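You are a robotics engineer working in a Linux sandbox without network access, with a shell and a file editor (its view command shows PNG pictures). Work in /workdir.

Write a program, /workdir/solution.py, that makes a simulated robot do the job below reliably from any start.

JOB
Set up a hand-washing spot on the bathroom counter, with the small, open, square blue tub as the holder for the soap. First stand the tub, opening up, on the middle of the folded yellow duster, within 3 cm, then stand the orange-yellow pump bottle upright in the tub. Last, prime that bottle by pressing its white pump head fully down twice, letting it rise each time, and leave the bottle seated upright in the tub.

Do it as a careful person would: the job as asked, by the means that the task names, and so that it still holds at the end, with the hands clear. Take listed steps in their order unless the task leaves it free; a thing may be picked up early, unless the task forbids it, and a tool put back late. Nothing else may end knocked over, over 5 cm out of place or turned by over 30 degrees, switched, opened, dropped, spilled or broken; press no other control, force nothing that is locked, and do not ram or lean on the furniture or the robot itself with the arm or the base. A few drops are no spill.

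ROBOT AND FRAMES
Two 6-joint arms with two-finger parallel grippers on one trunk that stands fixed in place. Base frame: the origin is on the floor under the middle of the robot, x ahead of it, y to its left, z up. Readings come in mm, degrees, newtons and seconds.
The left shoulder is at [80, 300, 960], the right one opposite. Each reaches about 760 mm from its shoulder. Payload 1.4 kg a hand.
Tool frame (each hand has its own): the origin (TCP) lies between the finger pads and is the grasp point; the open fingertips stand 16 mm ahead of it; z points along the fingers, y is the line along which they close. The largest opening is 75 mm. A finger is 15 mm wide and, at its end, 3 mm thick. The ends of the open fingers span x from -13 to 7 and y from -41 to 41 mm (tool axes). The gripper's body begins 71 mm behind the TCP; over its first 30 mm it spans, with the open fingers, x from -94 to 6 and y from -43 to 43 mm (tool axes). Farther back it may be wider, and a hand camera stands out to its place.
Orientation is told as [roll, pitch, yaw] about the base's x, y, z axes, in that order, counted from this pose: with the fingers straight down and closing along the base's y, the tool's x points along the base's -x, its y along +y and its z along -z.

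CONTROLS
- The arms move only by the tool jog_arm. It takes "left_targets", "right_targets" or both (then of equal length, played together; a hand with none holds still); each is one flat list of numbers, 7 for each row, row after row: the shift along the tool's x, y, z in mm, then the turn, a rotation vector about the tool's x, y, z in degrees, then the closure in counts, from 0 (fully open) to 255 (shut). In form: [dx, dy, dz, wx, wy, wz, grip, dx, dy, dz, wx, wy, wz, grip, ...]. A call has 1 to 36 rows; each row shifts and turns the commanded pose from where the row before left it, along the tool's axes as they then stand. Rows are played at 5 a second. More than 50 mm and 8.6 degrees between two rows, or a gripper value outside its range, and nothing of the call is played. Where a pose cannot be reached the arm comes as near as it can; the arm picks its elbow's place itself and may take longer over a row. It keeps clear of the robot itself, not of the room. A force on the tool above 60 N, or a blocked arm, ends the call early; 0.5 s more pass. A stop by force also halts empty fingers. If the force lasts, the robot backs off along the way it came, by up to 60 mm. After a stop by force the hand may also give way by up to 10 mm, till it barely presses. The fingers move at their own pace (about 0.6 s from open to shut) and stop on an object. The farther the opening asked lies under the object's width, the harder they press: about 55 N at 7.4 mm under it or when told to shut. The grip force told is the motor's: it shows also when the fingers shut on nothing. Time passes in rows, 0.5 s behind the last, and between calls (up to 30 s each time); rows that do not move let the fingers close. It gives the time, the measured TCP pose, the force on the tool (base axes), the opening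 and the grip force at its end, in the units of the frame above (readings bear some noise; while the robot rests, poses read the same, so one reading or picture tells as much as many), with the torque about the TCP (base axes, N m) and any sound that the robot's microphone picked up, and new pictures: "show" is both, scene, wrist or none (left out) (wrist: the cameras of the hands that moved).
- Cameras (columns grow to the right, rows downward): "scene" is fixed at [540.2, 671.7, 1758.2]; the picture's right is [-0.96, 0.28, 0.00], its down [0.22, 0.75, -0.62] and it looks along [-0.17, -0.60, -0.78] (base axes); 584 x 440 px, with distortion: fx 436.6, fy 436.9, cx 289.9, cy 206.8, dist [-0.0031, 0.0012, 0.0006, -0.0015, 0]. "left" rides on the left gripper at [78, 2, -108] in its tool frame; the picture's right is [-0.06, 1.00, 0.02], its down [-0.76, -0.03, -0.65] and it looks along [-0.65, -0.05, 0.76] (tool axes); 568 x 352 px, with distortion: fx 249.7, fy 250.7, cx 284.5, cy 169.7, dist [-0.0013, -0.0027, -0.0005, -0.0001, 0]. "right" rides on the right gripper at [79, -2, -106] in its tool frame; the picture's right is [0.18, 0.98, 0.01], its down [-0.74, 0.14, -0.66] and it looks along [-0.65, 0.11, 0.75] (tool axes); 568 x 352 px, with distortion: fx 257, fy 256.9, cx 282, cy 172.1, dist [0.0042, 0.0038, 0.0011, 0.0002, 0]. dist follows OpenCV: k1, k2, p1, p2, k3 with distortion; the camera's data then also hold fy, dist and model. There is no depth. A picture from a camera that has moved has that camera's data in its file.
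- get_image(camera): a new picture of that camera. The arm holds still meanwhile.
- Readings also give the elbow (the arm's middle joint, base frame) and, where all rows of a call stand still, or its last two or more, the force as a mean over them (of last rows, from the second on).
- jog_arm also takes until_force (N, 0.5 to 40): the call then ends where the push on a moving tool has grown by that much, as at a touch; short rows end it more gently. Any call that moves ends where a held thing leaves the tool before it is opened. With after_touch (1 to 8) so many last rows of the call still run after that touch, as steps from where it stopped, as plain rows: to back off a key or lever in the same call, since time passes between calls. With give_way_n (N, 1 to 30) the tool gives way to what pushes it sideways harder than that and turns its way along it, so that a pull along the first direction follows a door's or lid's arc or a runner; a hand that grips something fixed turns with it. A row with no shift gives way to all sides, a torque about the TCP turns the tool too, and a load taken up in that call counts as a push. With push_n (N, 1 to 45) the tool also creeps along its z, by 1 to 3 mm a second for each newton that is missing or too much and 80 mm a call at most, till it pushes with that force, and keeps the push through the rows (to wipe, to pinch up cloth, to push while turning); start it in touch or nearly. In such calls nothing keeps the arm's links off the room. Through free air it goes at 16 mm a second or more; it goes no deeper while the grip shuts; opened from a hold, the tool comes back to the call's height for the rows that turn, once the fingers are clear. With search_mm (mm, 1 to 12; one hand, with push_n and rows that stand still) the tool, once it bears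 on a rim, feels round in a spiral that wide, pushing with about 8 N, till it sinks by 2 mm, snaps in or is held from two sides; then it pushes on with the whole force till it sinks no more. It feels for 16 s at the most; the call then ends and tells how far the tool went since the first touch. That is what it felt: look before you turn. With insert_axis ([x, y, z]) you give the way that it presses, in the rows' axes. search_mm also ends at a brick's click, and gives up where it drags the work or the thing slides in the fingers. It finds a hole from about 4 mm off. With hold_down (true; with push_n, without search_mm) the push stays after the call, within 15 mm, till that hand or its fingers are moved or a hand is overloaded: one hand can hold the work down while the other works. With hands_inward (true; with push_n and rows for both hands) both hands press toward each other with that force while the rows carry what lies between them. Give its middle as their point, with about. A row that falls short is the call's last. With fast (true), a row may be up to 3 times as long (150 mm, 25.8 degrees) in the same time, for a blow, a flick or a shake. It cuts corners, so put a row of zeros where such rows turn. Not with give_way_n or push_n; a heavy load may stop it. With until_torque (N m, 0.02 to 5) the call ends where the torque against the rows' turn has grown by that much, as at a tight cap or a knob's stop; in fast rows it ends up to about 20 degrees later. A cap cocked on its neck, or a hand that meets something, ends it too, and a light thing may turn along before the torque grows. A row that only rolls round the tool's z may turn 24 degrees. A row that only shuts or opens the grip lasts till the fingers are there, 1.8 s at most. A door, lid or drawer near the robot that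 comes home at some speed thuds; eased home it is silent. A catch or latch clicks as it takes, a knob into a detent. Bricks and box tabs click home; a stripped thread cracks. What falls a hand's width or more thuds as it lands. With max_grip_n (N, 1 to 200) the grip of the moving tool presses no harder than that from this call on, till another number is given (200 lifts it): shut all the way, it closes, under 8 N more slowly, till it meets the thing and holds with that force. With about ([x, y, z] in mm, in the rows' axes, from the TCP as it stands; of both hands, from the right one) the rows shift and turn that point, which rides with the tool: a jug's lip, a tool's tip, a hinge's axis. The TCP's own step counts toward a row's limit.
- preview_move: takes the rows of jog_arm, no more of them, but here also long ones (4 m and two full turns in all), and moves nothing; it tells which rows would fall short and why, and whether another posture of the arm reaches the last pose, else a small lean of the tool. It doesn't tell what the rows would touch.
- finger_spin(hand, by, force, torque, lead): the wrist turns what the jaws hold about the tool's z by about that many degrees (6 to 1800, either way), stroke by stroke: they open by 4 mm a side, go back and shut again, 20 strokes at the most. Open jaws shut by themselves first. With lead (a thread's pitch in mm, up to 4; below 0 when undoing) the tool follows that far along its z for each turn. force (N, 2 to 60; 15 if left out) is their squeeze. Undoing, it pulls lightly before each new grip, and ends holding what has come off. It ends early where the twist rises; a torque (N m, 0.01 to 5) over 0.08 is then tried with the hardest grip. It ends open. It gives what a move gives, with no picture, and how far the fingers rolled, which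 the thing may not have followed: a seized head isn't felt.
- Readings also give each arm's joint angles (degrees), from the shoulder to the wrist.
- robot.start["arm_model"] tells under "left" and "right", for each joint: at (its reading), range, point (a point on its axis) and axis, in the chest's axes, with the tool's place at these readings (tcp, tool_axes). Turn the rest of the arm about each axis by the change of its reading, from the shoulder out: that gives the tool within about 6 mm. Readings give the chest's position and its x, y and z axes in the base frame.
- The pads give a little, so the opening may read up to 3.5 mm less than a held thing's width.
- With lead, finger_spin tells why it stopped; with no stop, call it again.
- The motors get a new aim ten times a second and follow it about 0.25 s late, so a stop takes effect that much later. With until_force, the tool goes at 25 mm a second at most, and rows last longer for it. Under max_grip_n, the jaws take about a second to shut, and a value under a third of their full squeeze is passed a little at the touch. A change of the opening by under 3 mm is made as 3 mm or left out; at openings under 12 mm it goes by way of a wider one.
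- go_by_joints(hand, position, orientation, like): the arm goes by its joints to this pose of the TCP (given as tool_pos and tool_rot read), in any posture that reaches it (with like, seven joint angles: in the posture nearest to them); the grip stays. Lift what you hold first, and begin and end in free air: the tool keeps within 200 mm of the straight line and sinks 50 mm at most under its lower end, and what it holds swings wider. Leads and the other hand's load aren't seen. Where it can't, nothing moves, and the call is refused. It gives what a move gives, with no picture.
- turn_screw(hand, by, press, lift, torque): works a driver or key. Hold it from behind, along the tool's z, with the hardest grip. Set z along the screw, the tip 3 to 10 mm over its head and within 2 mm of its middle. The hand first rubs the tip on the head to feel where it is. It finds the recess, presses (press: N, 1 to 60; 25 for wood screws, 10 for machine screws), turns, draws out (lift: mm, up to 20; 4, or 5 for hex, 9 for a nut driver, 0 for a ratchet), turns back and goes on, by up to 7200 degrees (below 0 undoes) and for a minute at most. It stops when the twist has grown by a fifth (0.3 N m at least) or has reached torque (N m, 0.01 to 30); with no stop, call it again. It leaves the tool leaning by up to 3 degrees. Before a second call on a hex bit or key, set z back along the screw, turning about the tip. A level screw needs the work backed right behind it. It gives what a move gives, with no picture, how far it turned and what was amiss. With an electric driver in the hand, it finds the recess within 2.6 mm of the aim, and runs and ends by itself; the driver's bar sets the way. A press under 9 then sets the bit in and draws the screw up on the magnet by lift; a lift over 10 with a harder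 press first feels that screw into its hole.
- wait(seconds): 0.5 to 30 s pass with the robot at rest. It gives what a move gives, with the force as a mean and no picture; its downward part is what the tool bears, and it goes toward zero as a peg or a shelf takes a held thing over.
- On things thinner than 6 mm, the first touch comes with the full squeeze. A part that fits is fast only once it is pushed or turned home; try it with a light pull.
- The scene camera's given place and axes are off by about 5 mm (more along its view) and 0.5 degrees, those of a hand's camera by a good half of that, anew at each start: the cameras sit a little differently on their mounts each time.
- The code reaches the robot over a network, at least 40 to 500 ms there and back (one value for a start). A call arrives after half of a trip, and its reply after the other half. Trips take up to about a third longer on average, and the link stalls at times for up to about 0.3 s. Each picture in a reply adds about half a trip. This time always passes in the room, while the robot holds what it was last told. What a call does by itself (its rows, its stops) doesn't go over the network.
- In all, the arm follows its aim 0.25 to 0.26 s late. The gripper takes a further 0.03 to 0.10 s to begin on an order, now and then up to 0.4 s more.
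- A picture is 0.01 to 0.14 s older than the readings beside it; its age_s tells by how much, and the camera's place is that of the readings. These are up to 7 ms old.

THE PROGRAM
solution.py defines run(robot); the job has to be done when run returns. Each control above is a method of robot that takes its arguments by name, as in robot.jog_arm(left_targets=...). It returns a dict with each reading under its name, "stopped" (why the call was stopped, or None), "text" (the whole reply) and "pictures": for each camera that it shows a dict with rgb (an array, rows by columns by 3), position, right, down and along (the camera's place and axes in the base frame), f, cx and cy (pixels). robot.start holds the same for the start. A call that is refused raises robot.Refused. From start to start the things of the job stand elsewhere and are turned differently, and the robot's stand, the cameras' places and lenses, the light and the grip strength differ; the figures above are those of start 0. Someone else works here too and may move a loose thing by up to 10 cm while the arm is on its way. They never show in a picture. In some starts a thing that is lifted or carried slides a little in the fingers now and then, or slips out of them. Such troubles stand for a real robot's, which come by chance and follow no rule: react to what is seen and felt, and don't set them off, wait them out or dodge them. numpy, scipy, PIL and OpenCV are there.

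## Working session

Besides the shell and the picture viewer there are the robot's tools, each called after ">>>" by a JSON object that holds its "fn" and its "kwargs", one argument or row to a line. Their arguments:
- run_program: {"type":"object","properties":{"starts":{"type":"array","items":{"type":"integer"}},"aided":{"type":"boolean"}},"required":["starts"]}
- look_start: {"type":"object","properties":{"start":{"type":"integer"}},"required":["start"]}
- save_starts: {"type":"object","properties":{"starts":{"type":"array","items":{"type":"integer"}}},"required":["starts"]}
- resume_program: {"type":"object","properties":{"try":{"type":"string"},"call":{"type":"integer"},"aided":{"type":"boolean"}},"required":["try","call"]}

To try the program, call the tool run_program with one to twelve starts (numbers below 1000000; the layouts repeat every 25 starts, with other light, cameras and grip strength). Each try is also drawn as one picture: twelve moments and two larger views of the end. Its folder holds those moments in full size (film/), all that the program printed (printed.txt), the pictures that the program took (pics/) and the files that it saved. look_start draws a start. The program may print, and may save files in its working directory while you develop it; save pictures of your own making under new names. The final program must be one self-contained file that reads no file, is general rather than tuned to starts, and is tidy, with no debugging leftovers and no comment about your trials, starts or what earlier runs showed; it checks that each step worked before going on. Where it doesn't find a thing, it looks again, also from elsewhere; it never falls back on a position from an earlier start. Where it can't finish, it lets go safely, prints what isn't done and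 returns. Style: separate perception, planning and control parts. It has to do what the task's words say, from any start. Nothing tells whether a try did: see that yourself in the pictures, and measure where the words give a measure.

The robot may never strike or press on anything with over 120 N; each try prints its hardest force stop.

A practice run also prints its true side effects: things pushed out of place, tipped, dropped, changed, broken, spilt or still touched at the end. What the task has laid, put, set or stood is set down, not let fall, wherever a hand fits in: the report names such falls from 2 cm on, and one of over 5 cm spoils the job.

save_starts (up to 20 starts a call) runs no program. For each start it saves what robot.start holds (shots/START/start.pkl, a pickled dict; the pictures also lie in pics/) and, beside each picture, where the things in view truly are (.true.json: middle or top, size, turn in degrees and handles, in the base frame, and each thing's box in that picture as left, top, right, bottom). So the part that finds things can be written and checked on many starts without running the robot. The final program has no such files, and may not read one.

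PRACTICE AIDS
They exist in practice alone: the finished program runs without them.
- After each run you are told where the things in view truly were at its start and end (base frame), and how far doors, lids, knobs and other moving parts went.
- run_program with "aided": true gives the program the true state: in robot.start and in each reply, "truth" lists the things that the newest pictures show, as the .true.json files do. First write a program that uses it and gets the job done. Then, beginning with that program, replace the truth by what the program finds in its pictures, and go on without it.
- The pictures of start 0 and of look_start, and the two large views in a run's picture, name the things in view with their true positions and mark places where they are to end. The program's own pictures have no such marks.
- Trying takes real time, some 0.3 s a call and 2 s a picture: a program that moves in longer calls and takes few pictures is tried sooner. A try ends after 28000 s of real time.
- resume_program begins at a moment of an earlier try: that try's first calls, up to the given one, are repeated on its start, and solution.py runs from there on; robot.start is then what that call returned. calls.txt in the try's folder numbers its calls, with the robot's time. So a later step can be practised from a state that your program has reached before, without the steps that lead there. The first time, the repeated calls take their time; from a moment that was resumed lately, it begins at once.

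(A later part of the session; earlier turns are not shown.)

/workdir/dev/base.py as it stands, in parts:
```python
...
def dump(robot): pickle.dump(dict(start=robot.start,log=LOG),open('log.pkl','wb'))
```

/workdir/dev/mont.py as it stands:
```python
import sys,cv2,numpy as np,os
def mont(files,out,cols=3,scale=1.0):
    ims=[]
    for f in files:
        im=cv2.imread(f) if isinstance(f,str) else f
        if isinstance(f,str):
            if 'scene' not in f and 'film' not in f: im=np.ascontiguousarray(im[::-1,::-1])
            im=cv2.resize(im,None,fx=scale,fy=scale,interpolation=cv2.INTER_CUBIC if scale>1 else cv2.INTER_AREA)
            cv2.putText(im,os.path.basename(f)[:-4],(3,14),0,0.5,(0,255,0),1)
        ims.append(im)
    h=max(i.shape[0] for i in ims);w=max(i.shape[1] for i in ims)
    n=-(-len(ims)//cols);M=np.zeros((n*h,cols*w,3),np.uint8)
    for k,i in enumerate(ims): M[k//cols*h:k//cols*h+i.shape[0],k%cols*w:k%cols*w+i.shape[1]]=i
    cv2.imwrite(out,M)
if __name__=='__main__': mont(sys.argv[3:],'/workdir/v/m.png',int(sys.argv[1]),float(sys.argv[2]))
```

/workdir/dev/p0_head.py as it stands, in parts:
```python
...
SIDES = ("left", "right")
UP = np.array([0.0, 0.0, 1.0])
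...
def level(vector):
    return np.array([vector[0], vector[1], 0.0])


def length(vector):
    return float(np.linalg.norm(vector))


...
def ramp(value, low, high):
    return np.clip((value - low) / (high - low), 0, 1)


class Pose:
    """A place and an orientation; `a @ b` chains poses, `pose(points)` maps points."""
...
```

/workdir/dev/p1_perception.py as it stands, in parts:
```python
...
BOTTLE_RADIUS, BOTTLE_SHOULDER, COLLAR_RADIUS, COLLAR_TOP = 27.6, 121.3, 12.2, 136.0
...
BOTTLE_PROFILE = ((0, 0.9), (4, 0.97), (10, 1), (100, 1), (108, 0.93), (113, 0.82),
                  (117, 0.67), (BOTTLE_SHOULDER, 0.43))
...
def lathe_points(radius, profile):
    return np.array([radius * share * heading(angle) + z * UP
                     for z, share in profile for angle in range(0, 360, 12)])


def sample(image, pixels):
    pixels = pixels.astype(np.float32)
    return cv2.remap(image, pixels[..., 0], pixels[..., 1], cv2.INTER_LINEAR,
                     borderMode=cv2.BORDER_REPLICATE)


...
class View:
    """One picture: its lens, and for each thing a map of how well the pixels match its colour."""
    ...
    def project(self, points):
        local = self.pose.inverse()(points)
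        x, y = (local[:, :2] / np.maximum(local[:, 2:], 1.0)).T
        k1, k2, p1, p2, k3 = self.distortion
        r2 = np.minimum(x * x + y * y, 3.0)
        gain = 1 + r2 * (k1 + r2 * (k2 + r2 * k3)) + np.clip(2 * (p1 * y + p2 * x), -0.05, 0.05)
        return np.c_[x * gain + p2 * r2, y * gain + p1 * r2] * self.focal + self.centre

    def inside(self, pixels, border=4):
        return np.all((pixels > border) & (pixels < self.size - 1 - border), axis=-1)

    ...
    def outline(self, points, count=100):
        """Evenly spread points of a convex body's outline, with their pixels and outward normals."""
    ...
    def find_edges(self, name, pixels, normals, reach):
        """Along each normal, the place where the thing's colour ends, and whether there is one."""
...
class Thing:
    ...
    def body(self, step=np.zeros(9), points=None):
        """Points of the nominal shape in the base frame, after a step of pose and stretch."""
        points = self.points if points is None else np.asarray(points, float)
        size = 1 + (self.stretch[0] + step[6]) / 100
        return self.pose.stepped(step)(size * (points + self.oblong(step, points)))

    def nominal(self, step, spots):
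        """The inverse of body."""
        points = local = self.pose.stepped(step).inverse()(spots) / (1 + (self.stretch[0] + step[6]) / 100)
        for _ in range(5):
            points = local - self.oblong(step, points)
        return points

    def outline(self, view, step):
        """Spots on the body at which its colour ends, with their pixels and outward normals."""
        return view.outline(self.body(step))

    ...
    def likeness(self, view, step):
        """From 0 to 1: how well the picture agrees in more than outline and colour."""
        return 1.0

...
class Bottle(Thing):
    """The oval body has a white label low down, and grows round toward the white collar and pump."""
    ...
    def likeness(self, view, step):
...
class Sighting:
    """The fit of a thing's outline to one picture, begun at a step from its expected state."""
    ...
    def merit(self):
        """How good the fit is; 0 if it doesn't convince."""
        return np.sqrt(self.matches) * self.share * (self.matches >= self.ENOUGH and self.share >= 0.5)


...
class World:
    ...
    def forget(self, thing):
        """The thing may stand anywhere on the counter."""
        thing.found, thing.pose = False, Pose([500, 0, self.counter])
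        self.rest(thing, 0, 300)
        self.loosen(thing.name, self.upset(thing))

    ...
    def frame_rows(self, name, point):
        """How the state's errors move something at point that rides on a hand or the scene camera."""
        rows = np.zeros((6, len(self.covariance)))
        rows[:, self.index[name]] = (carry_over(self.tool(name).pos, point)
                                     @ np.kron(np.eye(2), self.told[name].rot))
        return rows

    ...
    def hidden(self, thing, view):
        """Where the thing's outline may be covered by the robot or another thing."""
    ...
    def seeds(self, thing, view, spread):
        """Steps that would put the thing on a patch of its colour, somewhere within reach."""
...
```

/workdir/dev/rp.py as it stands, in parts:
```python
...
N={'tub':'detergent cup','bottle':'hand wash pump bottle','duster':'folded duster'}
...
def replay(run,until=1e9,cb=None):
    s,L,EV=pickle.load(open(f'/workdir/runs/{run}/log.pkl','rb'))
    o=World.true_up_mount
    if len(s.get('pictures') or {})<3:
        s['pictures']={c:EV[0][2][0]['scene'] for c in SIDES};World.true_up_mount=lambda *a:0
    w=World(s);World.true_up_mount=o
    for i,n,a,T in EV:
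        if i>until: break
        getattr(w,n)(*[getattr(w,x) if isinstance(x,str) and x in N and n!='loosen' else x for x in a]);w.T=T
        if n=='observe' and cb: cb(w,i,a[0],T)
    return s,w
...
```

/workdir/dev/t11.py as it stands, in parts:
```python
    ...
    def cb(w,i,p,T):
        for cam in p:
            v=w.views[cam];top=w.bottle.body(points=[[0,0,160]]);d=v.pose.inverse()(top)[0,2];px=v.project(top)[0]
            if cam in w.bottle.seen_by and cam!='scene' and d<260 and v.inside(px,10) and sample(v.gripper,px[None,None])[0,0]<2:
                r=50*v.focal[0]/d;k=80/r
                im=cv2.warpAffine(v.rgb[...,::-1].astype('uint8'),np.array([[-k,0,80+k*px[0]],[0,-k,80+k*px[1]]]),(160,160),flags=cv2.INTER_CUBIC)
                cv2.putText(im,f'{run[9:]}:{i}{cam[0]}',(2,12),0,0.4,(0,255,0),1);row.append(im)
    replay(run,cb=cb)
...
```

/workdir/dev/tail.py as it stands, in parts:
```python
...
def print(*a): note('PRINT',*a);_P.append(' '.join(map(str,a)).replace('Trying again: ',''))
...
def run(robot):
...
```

View /workdir/v/m.png

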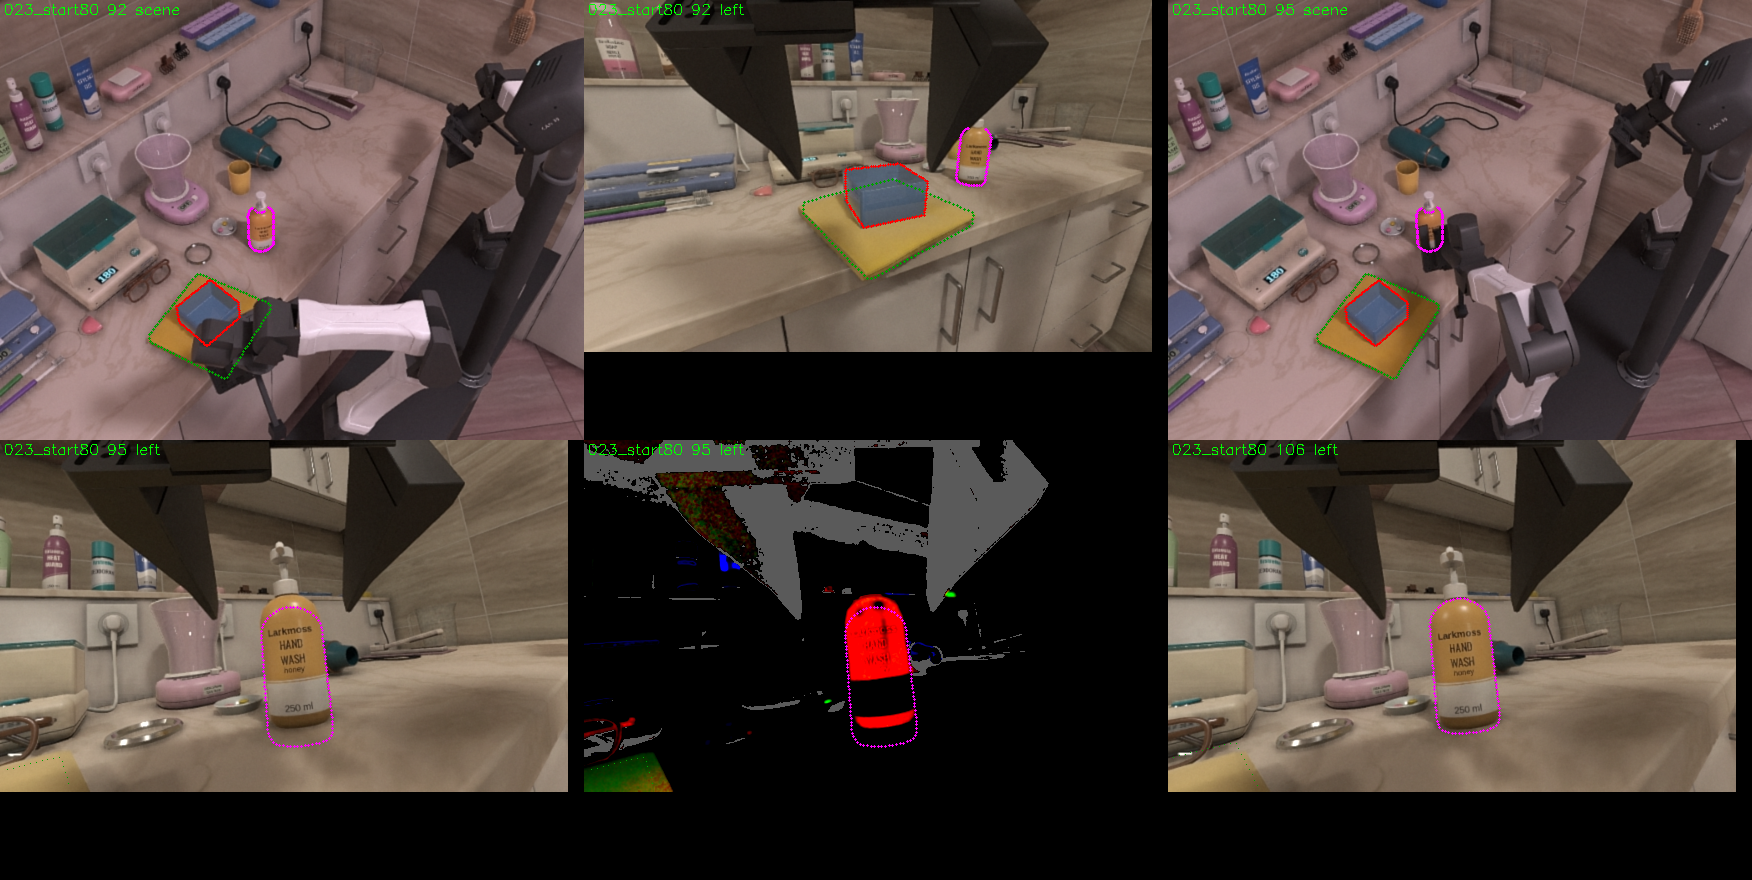

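```bash
cd /workdir/dev && cat t25.py; echo ------; cat t34.py; ls /workdir/runs | wc -l; ls /workdir/runs | cut -c1-3 | uniq -c | tr '\n' ' '; ls /workdir/shots | tr '\n' ' '
```

```text
# aggregated replay metrics
from rp import *
import glob
from multiprocessing import Pool
ol=World.loosen;LO=[]
def lo(w,n,sp):
    if sp[0] in(60,10,10.5): LO.append(n[0])
    ol(w,n,sp)
World.loosen=lo
def one(run):
    M={k:[] for k in('t-d','heldt','heldtlean','b-t','blean','abs','unseen','hand','nseen')};LO.clear()
    def cb(w,i,p,T):
        if i<4 or 'scene' not in p or T[N['bottle']]['tilt']>20: return
        E={t.name:centre(t)-T[N[t.name]]['centre'] for t in w.things}
        a=lambda k,v:M[k].append((v,f'{run[1:3]}_{run[9:]}:{i}'))
        for t in w.things:
            if t.seen_by: a('abs',length(E[t.name]))
        if length(level(w.tub.pose.pos-w.duster.pose.pos))<70:
            a('heldt' if w.tub.holder else 't-d',length(level(E['tub']-E['duster'])));a('unseen',float(not w.tub.seen_by))
            if w.tub.holder: a('heldtlean',abs(w.tub.pose.lean()-T[N['tub']]['tilt']))
            if length(level(w.bottle.pose.pos-w.tub.pose.pos))<40: a('b-t',length(level(E['bottle']-E['tub'])))
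        for sd in SIDES:
            if sd in p: a('hand',length(w.error[sd].pos));a('nseen',sum(sd in t.seen_by for t in w.things))
        if w.bottle.holder: a('blean',abs(w.bottle.pose.lean()-T[N['bottle']]['tilt']))
    s,w=replay(run,84 if run=='017_start38' else 1e9,cb=cb)
    return M,LO[3:]
runs=[d.split('/')[-1] for pat in sys.argv[1:] for d in sorted(glob.glob(f'/workdir/runs/{pat}*'))]
cv2.setNumThreads(1)
with Pool(2) as p: R=p.map(one,runs,1)
for k in R[0][0]:
    a=sorted(sum((r[0][k] for r in R),[]))[::-1];print(f'{k:10} mean {np.mean([x[0] for x in a]):.2f}',' '.join(f'{v:.0f}@{n}' for v,n in a[:6]))
L=sum((r[1] for r in R),[]);print({k:L.count(k) for k in sorted(set(L))})
------
from rp import *
import glob,inspect
from multiprocessing import Pool
ol=World.loosen;LO=[]
def lo(w,n,sp):
    fr=inspect.currentframe().f_back
    if fr.f_code.co_name=='locate':
        L=fr.f_locals;b=L['best'];LO.append(f"{n} by {L['camera']}/{L['thing'].name} held={bool(L['thing'].holder)} m{b.matches} sh{b.share:.2f} wh{b.wholeness:.2f} step{b.step[:6].round()}")
    ol(w,n,sp)
World.loosen=lo
def one(run):
    out=[];LO.clear();last={}
    def cb(w,i,p,T):
        for x in LO:
            k=x.split('/')[1].split()[0]
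            mv=length(np.array(T[N[k]]['centre'])-last[k]) if k in last else -1
            if i>0: out.append(f'{run[1:3]}_{run[9:]}:{i} {x} truly {mv:.0f}')
        LO.clear()
        for k in N:
            if N[k] in T: last[k]=np.array(T[N[k]]['centre'])
    s,w=replay(run,84 if run=='017_start38' else 1e9,cb=cb)
    return out
runs=[d.split('/')[-1] for pat in sys.argv[1:] for d in sorted(glob.glob(f'/workdir/runs/{pat}*'))]
cv2.setNumThreads(1)
with Pool(2) as p: print('\n'.join(sum(p.map(one,runs,1),[])))
89
      1 002       6 003       1 004       2 005       1 006       1 007       1 008       1 009       4 010       6 011       4 012       8 013       1 014       1 015       8 016      10 017      12 018       1 019       6 020       1 021       1 022      12 023 0 1 10 11 12 13 14 2 3 4 5 6 7 8 9 
```

```bash
cd /workdir/dev && cat > t40.py <<'E'
# likeness of the real bottle per camera, and fit quality
from rp import *
import glob,inspect
from multiprocessing import Pool
def one(run):
    out=[]
    def cb(w,i,p,T):
        for cam in p:
            if cam in w.bottle.seen_by and not w.bottle.holder and 'scene' in p:
                v=w.views[cam];b=w.bottle
                s=Sighting(v,b,w.hidden(b,v),1e3*np.eye(9),np.zeros(9),(3,))
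                if s.matches>=22: out.append((cam,i,b.likeness(v,np.zeros(9)),s.matches,s.share))
    replay(run,84 if run=='017_start38' else 1e9,cb=cb)
    o=f'{run[1:3]}_{run[9:]:3}'
    for cam in('scene',)+SIDES:
        a=[x[2] for x in out if x[0]==cam and x[3]>=40]
        o+=f' {cam[0]} '+(f'{a[0]:.2f} {np.median(a):.2f} {min(a):.2f}' if a else '-'*14)
    return o+' low '+' '.join(f'{x[0][0]}{x[1]}:{x[3]}/{x[4]:.2f}' for x in out if x[4]<0.66 and x[0]!='scene')
runs=[d.split('/')[-1] for pat in sys.argv[1:] for d in sorted(glob.glob(f'/workdir/runs/{pat}*'))]
cv2.setNumThreads(1)
with Pool(2) as p: print('\n'.join(p.map(one,runs,1)))
E
time OMP_NUM_THREADS=1 python t40.py 017 018 020 023
```

```text
17_32  s 0.88 0.88 0.60 l 0.62 0.61 0.54 r 0.77 0.60 0.37 low 
17_33  s 0.88 1.00 0.88 l 0.40 0.35 0.28 r 0.59 0.65 0.59 low 
17_34  s 0.81 0.76 0.45 l 0.52 0.52 0.28 r 0.71 0.71 0.71 low 
17_37  s 0.82 0.75 0.40 l 0.78 0.81 0.78 r 0.59 0.53 0.27 low r34:35/0.60 l71:48/0.51
17_38  s 0.98 0.98 0.86 l 0.71 0.83 0.29 r 0.65 0.65 0.65 low l13:40/0.44 l17:54/0.57
17_39  s 0.76 0.74 0.60 l 0.55 0.56 0.26 r 0.54 0.51 0.38 low 
17_50  s 0.61 0.65 0.43 l 1.00 0.62 0.54 r 0.41 0.31 0.15 low l43:25/0.56 l67:32/0.52 l90:37/0.47 l129:29/0.66
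17_51  s 0.97 0.96 0.85 l 0.91 0.87 0.29 r 0.31 0.32 0.26 low 
17_52  s 0.70 0.80 0.44 l 0.47 0.56 0.41 r 0.83 0.83 0.83 low r13:26/0.63 r42:34/0.63
17_61  s 0.78 0.74 0.29 l 0.57 0.47 0.28 r -------------- low l60:44/0.55 l64:52/0.63 l69:50/0.58 l225:28/0.62
18_38  s 0.98 0.98 0.45 l 0.69 0.75 0.31 r 0.65 0.65 0.37 low l8:52/0.66 l12:47/0.53 l16:49/0.53 l40:50/0.64
18_53  s 0.79 0.80 0.70 l 0.60 0.54 0.25 r 0.60 0.58 0.47 low 
18_54  s 0.93 0.92 0.39 l 0.47 0.50 0.42 r 0.33 0.33 0.33 low 
18_55  s 0.86 0.86 0.74 l 0.46 0.49 0.43 r 0.62 0.63 0.62 low l5:25/0.62 l8:27/0.59 l47:30/0.58
18_56  s 0.73 0.70 0.29 l 0.65 0.81 0.41 r -------------- low l56:30/0.48
18_57  s 0.97 0.97 0.76 l 0.82 0.80 0.76 r 0.82 0.79 0.33 low 
18_58  s 0.63 0.65 0.63 l 0.00 0.42 0.00 r -------------- low 
18_59  s 1.00 0.96 0.66 l -------------- r 0.57 0.60 0.57 low r42:53/0.64
18_60  s 0.67 0.66 0.31 l 0.61 0.55 0.21 r 0.15 0.19 0.15 low l56:23/0.62
18_61  s 0.78 0.73 0.30 l 0.70 0.48 0.26 r 0.52 0.52 0.52 low l63:37/0.46
18_62  s 0.41 0.38 0.24 l 0.42 0.41 0.23 r 0.51 0.51 0.51 low r39:24/0.52
18_63  s 0.74 0.79 0.62 l 0.22 0.53 0.22 r 0.82 0.81 0.42 low r57:24/0.36
20_59  s 1.00 0.96 0.32 l 0.39 0.45 0.39 r 0.84 0.65 0.64 low r22:28/0.65 l77:36/0.59
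20_64  s 0.71 0.69 0.57 l 0.54 0.53 0.27 r 0.32 0.32 0.32 low l59:52/0.61 l90:40/0.65
20_75  s 0.49 0.59 0.30 l 1.00 0.88 0.46 r 0.57 0.38 0.21 low l107:46/0.65 l113:31/0.50
20_76  s 0.91 0.92 0.82 l 0.56 0.55 0.25 r 0.23 0.23 0.20 low 
20_77  s 0.50 0.62 0.42 l 0.80 0.77 0.29 r -------------- low l65:50/0.56 l69:48/0.54 l80:53/0.65 l84:30/0.60 l95:38/0.58 l106:31/0.61 l117:35/0.62 l138:35/0.64 l141:23/0.42
20_78  s 0.76 0.80 0.31 l 0.49 0.30 0.18 r 0.60 0.58 0.37 low l187:26/0.58
23_100 s 0.86 0.82 0.69 l 0.70 0.70 0.32 r 0.29 0.16 0.12 low l45:31/0.58 l79:50/0.56
23_79  s 0.70 0.67 0.47 l 0.40 0.37 0.30 r 0.88 0.61 0.58 low r13:34/0.65 r77:27/0.57
23_80  s 0.80 0.81 0.45 l 0.44 0.44 0.39 r 0.80 0.73 0.44 low r17:22/0.52 r27:37/0.65 l95:28/0.56 l99:30/0.62 l106:48/0.61 l143:25/0.66
23_81  s 0.53 0.65 0.30 l 0.65 0.72 0.58 r -------------- low l39:36/0.65 l54:40/0.62
23_82  s 0.45 0.50 0.36 l 0.37 0.46 0.37 r 0.94 0.50 0.34 low 
23_83  s 0.84 0.85 0.80 l 0.62 0.56 0.29 r 0.65 0.64 0.64 low 
23_84  s 0.49 0.49 0.38 l 0.49 0.54 0.29 r 0.35 0.58 0.35 low l72:33/0.56
23_85  s 0.63 0.63 0.39 l 0.56 0.67 0.34 r 0.23 0.25 0.23 low l5:33/0.59 l42:38/0.66 l61:56/0.64
23_86  s 0.56 0.56 0.30 l 0.17 0.24 0.12 r -------------- low 
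23_87  s 0.69 0.75 0.30 l 0.48 0.32 0.21 r 0.56 0.56 0.56 low l94:48/0.65
23_88  s 0.84 0.93 0.60 l 0.16 0.38 0.16 r 0.68 0.72 0.28 low r5:42/0.55 l24:42/0.53 r49:36/0.62
23_89  s 0.59 0.60 0.53 l 0.68 0.64 0.27 r 0.39 0.49 0.39 low l27:24/0.65 l33:23/0.65 l48:23/0.65
real	1m43.768s
user	3m19.295s
sys	0m3.257s
```

```bash
cd /workdir/dev && cat > t41.py <<'E'
# candidates for a forgotten bottle at the first survey -> cand.pkl
from rp import *
import glob,copy
from multiprocessing import Pool
def one(run):
    out=[]
    try: s,L,EV=pickle.load(open(f'/workdir/runs/{run}/log.pkl','rb'))
    except Exception: return out
    obs=[i for i,n,a,T in EV if n=='observe' and len(a[0])==3]
    if not obs or obs[0]>6: return out
    def cb(w,i,p,T):
        if i!=obs[0]: return
        true=np.array(T[N['bottle']]['centre'])
        v=w.views;w.views={};w2=copy.deepcopy(w);w.views=v
        w2.forget(w2.bottle);b=w2.bottle;b.stretch*=0
        for cam in p:
            view=v[cam]
            rows=np.zeros((9,len(w2.covariance)));rows[:,w2.index['bottle']]=np.eye(9);rows[:6]-=w2.frame_rows(cam,b.pose.pos)
            loose=rows@w2.covariance@rows.T+np.diag(np.square([0.6]*6+[1.5,1.2,1.2]))
            hid=w2.hidden(b,view);wide=(12,12,8,5,3,3) if cam=='scene' else (30,20,12,8,5,3,3)
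            C=[]
            for st in w2.seeds(b,view,loose):
                f=Sighting(view,b,hid,np.linalg.inv(loose),st,wide)
                if f.merit(): C.append((f.step,f.matches,f.share,length(level(b.pose.pos+f.step[:3]-true))))
            out.append((run,cam,p[cam],(view.pose.pos,view.pose.rot),np.uint8(255*view.robot),(b.pose.pos,b.pose.rot),C))
    try: replay(run,obs[0],cb=cb)
    except Exception as e: print(run,repr(e))
    return out
runs={}
for d in sorted(glob.glob('/workdir/runs/0*')):
    r=d.split('/')[-1]
    if r[:3] not in('021','022','019','015','014'): runs[r[4:]]=r
cv2.setNumThreads(1)
with Pool(2) as p: R=sum(p.map(one,list(runs.values()),1),[])
pickle.dump(R,open('cand.pkl','wb'));print(len(R))
E
time OMP_NUM_THREADS=1 python t41.py
cat > t42.py <<'E'
from rp import *
R=pickle.load(open('cand.pkl','rb'))
def items():
    for run,cam,pic,pose,robot,bp,C in R:
        v=View(pic);v.pose=Pose(*pose);v.robot=np.float32(robot/255)
        b=Bottle("bottle", lathe_points(BOTTLE_RADIUS, BOTTLE_PROFILE), (1.5, 6, 6), 0.1);b.pose=Pose(*bp)
        yield run,cam,v,b,C
if __name__=='__main__':
    o={}
    for run,cam,v,b,C in items():
        s=''
        for true in(1,0):
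            c=[(b.likeness(v,st)*np.sqrt(m)*sh,b.likeness(v,st),m,sh) for st,m,sh,d in C if (d<35)==true]
            s+=(' %.2f/%2d/%.2f'%max(c)[1:]) if c else ' '+'-'*12
        o[run]=o.get(run,'')+' |'+s
    for k in o: print(k[9:].ljust(3),o[k])
E
python t42.py
```

```text
180
0    | 0.64/82/0.92 ------------ | ------------ ------------ | 0.35/64/0.93 ------------
1    | 0.82/76/0.82 0.25/51/0.59 | 0.86/72/0.96 ------------ | 0.28/54/0.98 0.32/53/0.66
14   | 0.62/62/0.91 0.08/27/0.52 | ------------ ------------ | 0.38/75/0.99 ------------
4    | 0.96/72/0.79 0.08/45/0.78 | 0.43/73/0.99 ------------ | 0.56/28/0.74 ------------
7    | 0.84/81/0.89 ------------ | 0.68/64/0.97 ------------ | ------------ ------------
9    | 0.90/75/0.80 0.13/41/0.66 | ------------ ------------ | ------------ ------------
2    | 0.90/83/0.88 0.06/36/0.56 | ------------ ------------ | ------------ 0.17/24/0.55
3    | 0.92/69/0.87 0.29/51/0.85 | ------------ ------------ | 0.65/54/0.96 ------------
5    | 0.80/60/0.97 0.17/49/0.74 | 0.44/43/0.90 ------------ | 0.66/69/0.93 0.38/36/0.59
6    | 0.85/47/0.72 0.18/43/0.74 | ------------ ------------ | ------------ ------------
8    | 0.74/62/0.91 ------------ | ------------ ------------ | 0.54/55/0.83 ------------
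10   | 0.73/57/0.92 0.20/56/0.62 | 0.65/45/0.88 ------------ | ------------ 0.23/35/0.62
11   | 0.79/63/0.90 0.14/43/0.72 | ------------ ------------ | ------------ 0.30/37/0.59
12   | 0.89/76/0.97 0.06/44/0.68 | ------------ ------------ | 0.53/43/0.98 ------------
13   | 0.69/70/0.86 0.07/32/0.56 | 0.45/28/0.78 ------------ | 0.65/53/0.77 ------------
26   | 0.71/78/0.84 0.47/52/0.84 | 0.92/70/0.96 ------------ | 0.37/70/1.00 0.65/51/0.63
27   | 0.83/78/0.83 0.08/46/0.72 | ------------ ------------ | ------------ 0.18/25/0.56
28   | 0.69/72/0.77 ------------ | 0.61/61/1.00 ------------ | 0.71/69/0.95 ------------
29   | 0.69/77/0.82 0.32/47/0.67 | 0.44/58/0.88 ------------ | 0.61/36/0.82 0.45/56/0.70
30   | 0.90/84/0.93 ------------ | 0.42/39/0.83 ------------ | 0.50/54/0.93 ------------
31   | 0.84/62/0.85 0.29/46/0.73 | ------------ ------------ | ------------ ------------
35   | 0.67/58/0.73 0.44/49/0.75 | 0.53/47/0.87 ------------ | ------------ 0.33/36/0.61
36   | 0.79/53/0.84 0.31/52/0.72 | ------------ ------------ | ------------ ------------
61   | 0.82/84/0.90 0.17/49/0.75 | ------------ ------------ | ------------ 0.31/42/0.65
32   | 0.88/68/0.86 0.06/39/0.66 | 0.52/49/0.98 ------------ | ------------ 0.25/57/0.70
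33   | 1.00/75/0.88 0.15/51/0.85 | ------------ ------------ | 0.59/57/0.83 ------------
34   | 0.83/60/0.97 0.23/53/0.82 | ------------ ------------ | ------------ 0.37/28/0.58
37   | 0.74/58/0.88 0.21/41/0.67 | ------------ ------------ | 0.59/45/0.96 0.25/45/0.67
38   | 1.00/79/0.85 0.20/52/0.84 | ------------ ------------ | 0.65/46/0.75 ------------
39   | 0.74/45/0.71 0.11/45/0.79 | ------------ ------------ | 0.58/75/0.97 ------------
50   | 0.65/84/0.99 0.45/46/0.73 | ------------ ------------ | 0.37/62/0.95 0.46/40/0.66
51   | 0.98/76/0.81 0.08/55/0.82 | 0.91/72/0.96 ------------ | 0.31/80/1.00 ------------
52   | 0.70/73/0.88 0.22/45/0.71 | ------------ ------------ | ------------ ------------
53   | 0.83/68/0.93 0.37/23/0.77 | 0.59/45/0.96 ------------ | 0.59/74/0.97 ------------
54   | 0.93/71/0.91 0.15/44/0.75 | 0.46/69/0.97 ------------ | ------------ 0.27/53/0.66
55   | 0.88/74/0.82 0.20/48/0.81 | 0.38/40/0.89 ------------ | 0.62/48/0.96 0.32/37/0.61
56   | 0.74/71/0.83 0.23/54/0.74 | ------------ ------------ | ------------ ------------
57   | 0.95/70/0.89 0.22/40/0.66 | 0.71/63/0.95 ------------ | ------------ 0.83/55/0.69
58   | 0.65/60/0.95 ------------ | ------------ ------------ | 0.58/38/0.72 ------------
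59   | 0.99/82/0.89 0.30/52/0.79 | ------------ ------------ | 0.56/32/0.78 0.17/26/0.54
60   | 0.65/57/0.92 0.29/55/0.81 | 0.54/40/0.93 ------------ | ------------ ------------
62   | 0.37/70/0.88 ------------ | ------------ ------------ | ------------ ------------
63   | 0.78/84/0.90 0.15/48/0.77 | ------------ ------------ | 0.82/64/0.91 ------------
64   | 0.66/61/0.86 ------------ | ------------ ------------ | 0.34/57/0.98 ------------
75   | 0.59/78/0.94 0.24/49/0.80 | ------------ ------------ | 0.55/53/0.88 0.35/38/0.59
76   | 0.94/81/0.85 0.15/50/0.76 | 0.56/72/0.96 ------------ | 0.21/82/0.99 ------------
77   | 0.70/54/0.78 0.26/39/0.68 | ------------ ------------ | ------------ 0.22/26/0.57
78   | 0.86/74/0.93 0.34/37/0.76 | 0.53/49/0.77 ------------ | 0.53/72/0.97 ------------
100  | 0.84/79/0.96 0.28/51/0.85 | ------------ ------------ | 0.29/41/0.95 0.44/41/0.65
79   | 0.67/92/1.00 0.09/56/0.81 | 0.43/66/0.87 ------------ | 0.59/34/0.81 0.20/58/0.72
80   | 0.83/58/0.94 0.28/58/0.63 | 0.44/42/0.86 ------------ | 0.74/72/0.95 0.42/34/0.58
81   | 0.68/50/0.76 0.17/36/0.67 | ------------ ------------ | ------------ ------------
82   | 0.51/71/0.96 ------------ | 0.59/49/0.98 ------------ | ------------ 0.30/52/0.67
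83   | 0.84/60/0.92 0.15/45/0.82 | ------------ ------------ | 0.59/63/0.84 ------------
84   | 0.52/74/0.95 0.20/53/0.83 | ------------ ------------ | 0.56/36/0.90 0.50/24/0.52
85   | 0.67/73/0.82 ------------ | 0.52/43/0.81 ------------ | ------------ ------------
86   | 0.54/74/0.95 0.30/54/0.70 | ------------ ------------ | ------------ 0.28/41/0.65
87   | 0.76/80/0.96 0.21/49/0.78 | ------------ ------------ | 0.56/27/0.60 0.34/42/0.64
88   | 0.99/78/0.86 0.16/47/0.76 | ------------ ------------ | 0.78/64/0.89 ------------
89   | 0.60/65/0.89 ------------ | ------------ ------------ | 0.46/39/0.91 ------------
real	0m22.983s
user	0m38.531s
sys	0m4.329s
```

```bash
cd /workdir/dev && cat > t43.py <<'E'
from t42 import *
A={0:[],1:[]}
for run,cam,v,b,C in items():
    for true in(1,0):
        c=[(b.likeness(v,st)*np.sqrt(m)*sh,b.likeness(v,st),m,sh,i) for i,(st,m,sh,d) in enumerate(C) if (d<35)==true and m>=36]
        if not c: continue
        _,lk,m,sh,i=max(c);st=C[i][0]
        p=v.project(b.body(st,np.outer((0,170),UP)));mid=p.mean(0);h=length(p[1]-p[0])*0.75;k=220/(2*h)
        sg=1 if cam=='scene' else -1
        M=np.array([[sg*k,0,70-sg*k*mid[0]],[0,sg*k,110-sg*k*mid[1]]])
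        im=cv2.warpAffine(np.ascontiguousarray(v.rgb[...,::-1]).astype('uint8'),M,(140,220),flags=cv2.INTER_CUBIC)
        for q in np.r_[b.outline(v,st)[1][::3],v.project(b.body(st,np.outer((128,135,161,168),UP)))]: cv2.circle(im,tuple(np.int32(M@[*q,1])),0,(255,0,255),-1)
        cv2.putText(im,f'{run[9:]}{cam[0]} {lk:.2f} {sh:.2f}',(2,12),0,0.45,(0,255,0),1)
        A[true].append((lk if true else -lk,cam=='scene',len(A[true]),im))
ims=[]
for t in(1,0):
    for sc in(True,False): ims+=[x[3] for x in sorted(A[t],key=lambda x:x[:3]) if x[1]==sc][:12]
mont(ims,'/workdir/v/m.png',12)
E
python t43.py
```

```text
(no output)
```

View /workdir/v/m.png

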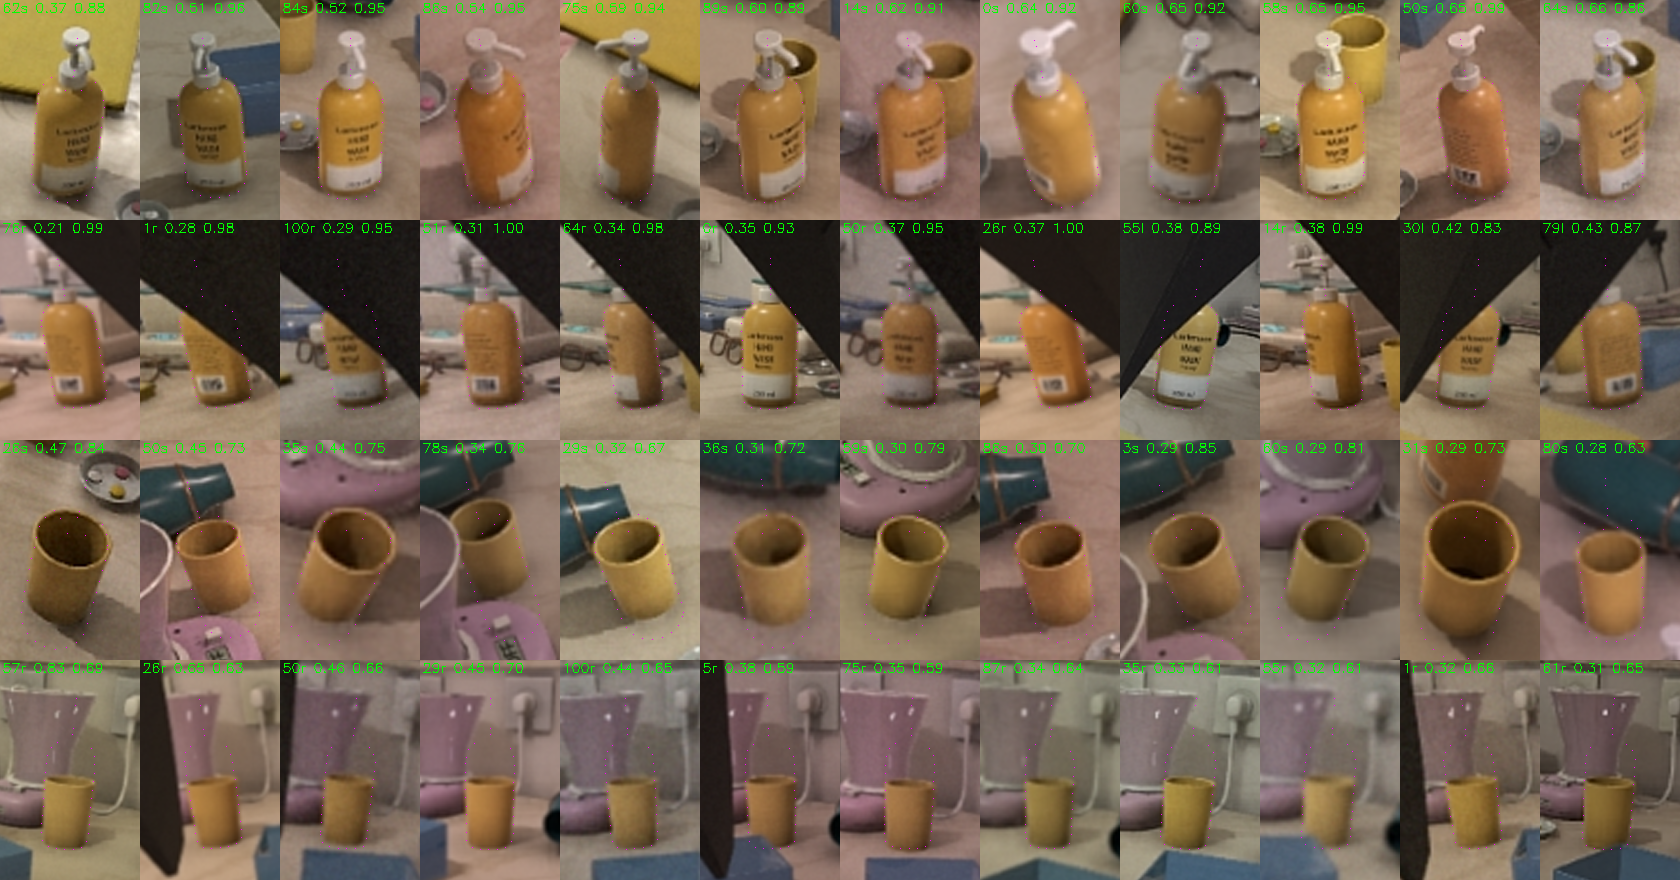

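```bash
cd /workdir/dev && cat > t44.py <<'E'
from t42 import *
F=[]
for run,cam,v,b,C in items():
    seen=[]
    for st,m,sh,d in C:
        if m<36 or any(length(st[:3]-s[:3])<2 for s in seen): continue
        seen.append(st)
        def ax(image,heights,u):
            px=v.project(b.body(st,np.outer(heights,UP)))[None]
            un=(sample(v.robot,px)>0.4)|~v.inside(px)
            return np.where(un,u,sample(image,px)).mean()
        yel=np.maximum(v.colour['bottle'],v.colour['duster'])
        spots,px,nm=b.outline(v,st);e,g=v.find_edges('bottle',px,nm,3);z=b.nominal(st,spots)[:,2]
        vis=sample(v.robot,px[:,None]+nm[:,None]*np.array([-1,2,4])[:,None]).max(1)<0.4
        ms=np.linalg.norm(e-px,axis=1)
        def sh_(sel,tol): sel=sel&vis;return ((sel&g&(ms<tol)).sum()+1.5)/(sel.sum()+2)
        F.append((run[9:]+cam[0],cam=='scene',d<35,dict(lk=b.likeness(v,st),m=m,sh=sh,top=ax(v.white,(128,131,135,161,165,168),0.5),col=ax(1-yel,(122,124,126,128),0.7),
          orange=ax(ramp(v.hue,6,20),range(60,105,3),0.8),foot=ax(np.maximum.reduce([v.white,v.colour['bottle'],v.colour['tub']]),range(0,40,4),0.8),
          sho=sh_(z>102,1),sho7=sh_(z>102,0.7),sho15=sh_(z>102,1.5),ft=sh_(z<12,1.5),all7=sh_(z>36,0.7),all1=sh_(z>36,1),al7=sh_(z>-5,0.7))))
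pickle.dump(F,open('feat.pkl','wb'))
np.set_printoptions(precision=2)
for sc in(1,0):
    print('scene' if sc else 'hand',[sum(f[1]==sc and f[2]==t for f in F) for t in(1,0)])
    best={}
    for f in F:
        if f[1]==sc and f[2] and (f[0] not in best or f[3]['m']*f[3]['sh']**2>best[f[0]][3]['m']*best[f[0]][3]['sh']**2): best[f[0]]=f
    for k in F[0][3]:
        a=[f[3][k] for f in best.values()];c=[f[3][k] for f in F if f[1]==sc and not f[2]]
        print(f'  {k:7} true',np.percentile(a,(0,5,25,50)),'false',np.percentile(c,(50,75,95,100)))
E
python t44.py
```

```text
scene [66, 56]
  lk      true [0.37 0.55 0.67 0.79] false [0.2  0.28 0.44 0.5 ]
  m       true [45.   52.85 61.75 72.  ] false [49. 53. 56. 60.]
  sh      true [0.71 0.75 0.84 0.88] false [0.73 0.8  0.84 0.85]
  top     true [0.42 0.59 0.79 0.96] false [0.   0.25 0.38 0.47]
  col     true [1. 1. 1. 1.] false [0.16 0.63 0.97 1.  ]
  orange  true [0.6  0.77 0.91 1.  ] false [0.69 0.83 0.98 1.  ]
  foot    true [0.33 0.55 0.76 0.91] false [0.77 0.9  0.98 1.  ]
  sho     true [0.4  0.67 0.81 0.88] false [0.53 0.58 0.65 0.68]
  sho7    true [0.35 0.55 0.67 0.8 ] false [0.4  0.51 0.63 0.66]
  sho15   true [0.52 0.72 0.85 0.93] false [0.58 0.64 0.7  0.75]
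  ft      true [0.05 0.05 0.23 0.48] false [0.05 0.08 0.39 0.96]
  all7    true [0.53 0.59 0.74 0.84] false [0.53 0.62 0.67 0.74]
  all1    true [0.63 0.72 0.84 0.91] false [0.65 0.72 0.79 0.81]
  al7     true [0.34 0.46 0.55 0.6 ] false [0.36 0.4  0.46 0.48]
hand [55, 19]
  lk      true [0.21 0.3  0.44 0.55] false [0.32 0.41 0.67 0.83]
  m       true [36.  38.7 45.  57. ] false [42.  53.  57.1 58. ]
  sh      true [0.72 0.77 0.88 0.95] false [0.65 0.67 0.7  0.72]
  top     true [0.33 0.39 0.5  0.5 ] false [0.23 0.31 0.56 0.98]
  col     true [0.37 0.7  0.7  0.93] false [1. 1. 1. 1.]
  orange  true [0.55 0.72 0.87 0.99] false [0.84 0.92 0.97 0.99]
  foot    true [0.23 0.37 0.58 1.  ] false [0.81 0.95 1.   1.  ]
  sho     true [0.5  0.59 0.81 0.94] false [0.11 0.11 0.11 0.11]
  sho7    true [0.3  0.56 0.75 0.9 ] false [0.11 0.11 0.11 0.11]
  sho15   true [0.5  0.7  0.9  0.94] false [0.11 0.11 0.11 0.11]
  ft      true [0.6  0.67 0.78 0.83] false [0.98 0.98 0.98 0.98]
  all7    true [0.56 0.64 0.75 0.78] false [0.38 0.42 0.49 0.49]
  all1    true [0.68 0.73 0.81 0.91] false [0.44 0.45 0.49 0.51]
  al7     true [0.54 0.57 0.65 0.72] false [0.55 0.58 0.63 0.63]
```

```bash
cd /workdir/dev && cat > t45.py <<'E'
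import pickle,numpy as np
F=pickle.load(open('feat.pkl','rb'));np.set_printoptions(precision=2)
for ex in('lk','(0.5+0.5*top)*sho15*col','(0.5+0.5*top)*sho*col','(0.5+0.5*top)*sho15*col*orange','(0.5+0.5*top)*sho15*orange','(0.4+0.6*top)*sho15*orange','(0.3+0.7*top)*sho15*orange','(0.5*col+0.5*top)*sho15*orange','(0.5*col+0.5*top)*sho15','(0.5*col+0.5*top)*sho15*(0.5+0.5*orange)','(col+top+orange)/3*sho15','(0.5+0.5*top)*sho15*col*(0.5+0.5*orange)'):
    print(ex)
    for sc in(1,0):
        best={}
        for f in F:
            if f[1]==sc:
                v=eval(ex,{},f[3]);k=(f[0],f[2]);best[k]=max(best.get(k,0),v)
        t=sorted((v,k[0]) for k,v in best.items() if k[1])[:5];c=sorted((v,k[0]) for k,v in best.items() if not k[1])[::-1][:4]
        print('   ',' '.join(f'{v:.2f}@{n}' for v,n in t),' | ',' '.join(f'{v:.2f}@{n}' for v,n in c))
E
python t45.py
```

```text
lk
    0.37@62s 0.51@82s 0.52@84s 0.55@86s 0.59@75s  |  0.50@35s 0.47@26s 0.45@50s 0.34@78s
    0.21@76r 0.28@1r 0.29@100r 0.31@51r 0.34@64r  |  0.83@57r 0.65@26r 0.46@50r 0.45@29r
(0.5+0.5*top)*sho15*col
    0.52@6s 0.60@35s 0.61@62s 0.63@28s 0.63@52s  |  0.44@84s 0.42@11s 0.39@77s 0.39@100s
    0.25@33r 0.26@60l 0.33@37r 0.37@1r 0.37@89r  |  0.09@57r 0.08@26r 0.07@1r 0.07@5r
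(0.5+0.5*top)*sho*col
    0.40@6s 0.48@35s 0.54@62s 0.56@28s 0.59@64s  |  0.33@11s 0.31@84s 0.30@77s 0.29@100s
    0.21@33r 0.26@55r 0.26@60l 0.26@89r 0.33@37r  |  0.09@57r 0.08@26r 0.07@1r 0.07@5r
(0.5+0.5*top)*sho15*col*orange
    0.51@62s 0.52@6s 0.57@28s 0.58@77s 0.59@84s  |  0.32@77s 0.28@100s 0.27@86s 0.25@50s
    0.22@60l 0.25@33r 0.29@1r 0.30@37r 0.32@12r  |  0.09@57r 0.08@26r 0.06@100r 0.06@50r
(0.5+0.5*top)*sho15*orange
    0.51@62s 0.52@6s 0.57@28s 0.58@77s 0.59@84s  |  0.43@50s 0.38@35s 0.38@26s 0.36@3s
    0.31@60l 0.41@76r 0.41@1r 0.43@37r 0.46@12r  |  0.09@57r 0.08@26r 0.06@100r 0.06@50r
(0.4+0.6*top)*sho15*orange
    0.49@62s 0.52@6s 0.55@28s 0.57@35s 0.57@77s  |  0.40@50s 0.34@26s 0.33@35s 0.31@3s
    0.29@60l 0.38@76r 0.39@1r 0.40@37r 0.43@12r  |  0.09@57r 0.08@26r 0.06@50r 0.06@100r
(0.3+0.7*top)*sho15*orange
    0.46@62s 0.52@6s 0.52@28s 0.54@35s 0.57@85s  |  0.37@50s 0.31@26s 0.29@35s 0.26@3s
    0.27@60l 0.36@1r 0.36@76r 0.37@37r 0.40@12r  |  0.09@57r 0.07@26r 0.05@50r 0.05@100r
(0.5*col+0.5*top)*sho15*orange
    0.51@62s 0.52@6s 0.57@28s 0.58@77s 0.59@84s  |  0.32@77s 0.31@50s 0.28@100s 0.27@86s
    0.25@60l 0.33@1r 0.34@37r 0.37@12r 0.37@33r  |  0.09@57r 0.08@26r 0.06@100r 0.06@50r
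(0.5*col+0.5*top)*sho15
    0.52@6s 0.60@35s 0.61@62s 0.63@28s 0.63@52s  |  0.45@84s 0.44@11s 0.39@77s 0.39@100s
    0.30@60l 0.37@33r 0.38@37r 0.42@1r 0.42@89r  |  0.09@57r 0.08@26r 0.07@1r 0.07@5r
(0.5*col+0.5*top)*sho15*(0.5+0.5*orange)
    0.52@6s 0.56@62s 0.60@28s 0.60@35s 0.61@77s  |  0.36@77s 0.35@11s 0.35@84s 0.33@100s
    0.27@60l 0.36@37r 0.37@33r 0.38@1r 0.40@89r  |  0.09@57r 0.08@26r 0.07@50r 0.07@100r
(col+top+orange)/3*sho15
    0.52@6s 0.62@77s 0.62@62s 0.65@28s 0.66@35s  |  0.46@77s 0.43@84s 0.43@11s 0.41@50s
    0.34@60l 0.44@37r 0.46@1r 0.49@89r 0.50@12r  |  0.09@57r 0.09@26r 0.08@50r 0.08@100r
(0.5+0.5*top)*sho15*col*(0.5+0.5*orange)
    0.52@6s 0.56@62s 0.60@28s 0.60@35s 0.61@77s  |  0.36@77s 0.34@84s 0.34@11s 0.33@100s
    0.24@60l 0.25@33r 0.31@37r 0.33@1r 0.35@89r  |  0.09@57r 0.08@26r 0.07@50r 0.07@100r
```

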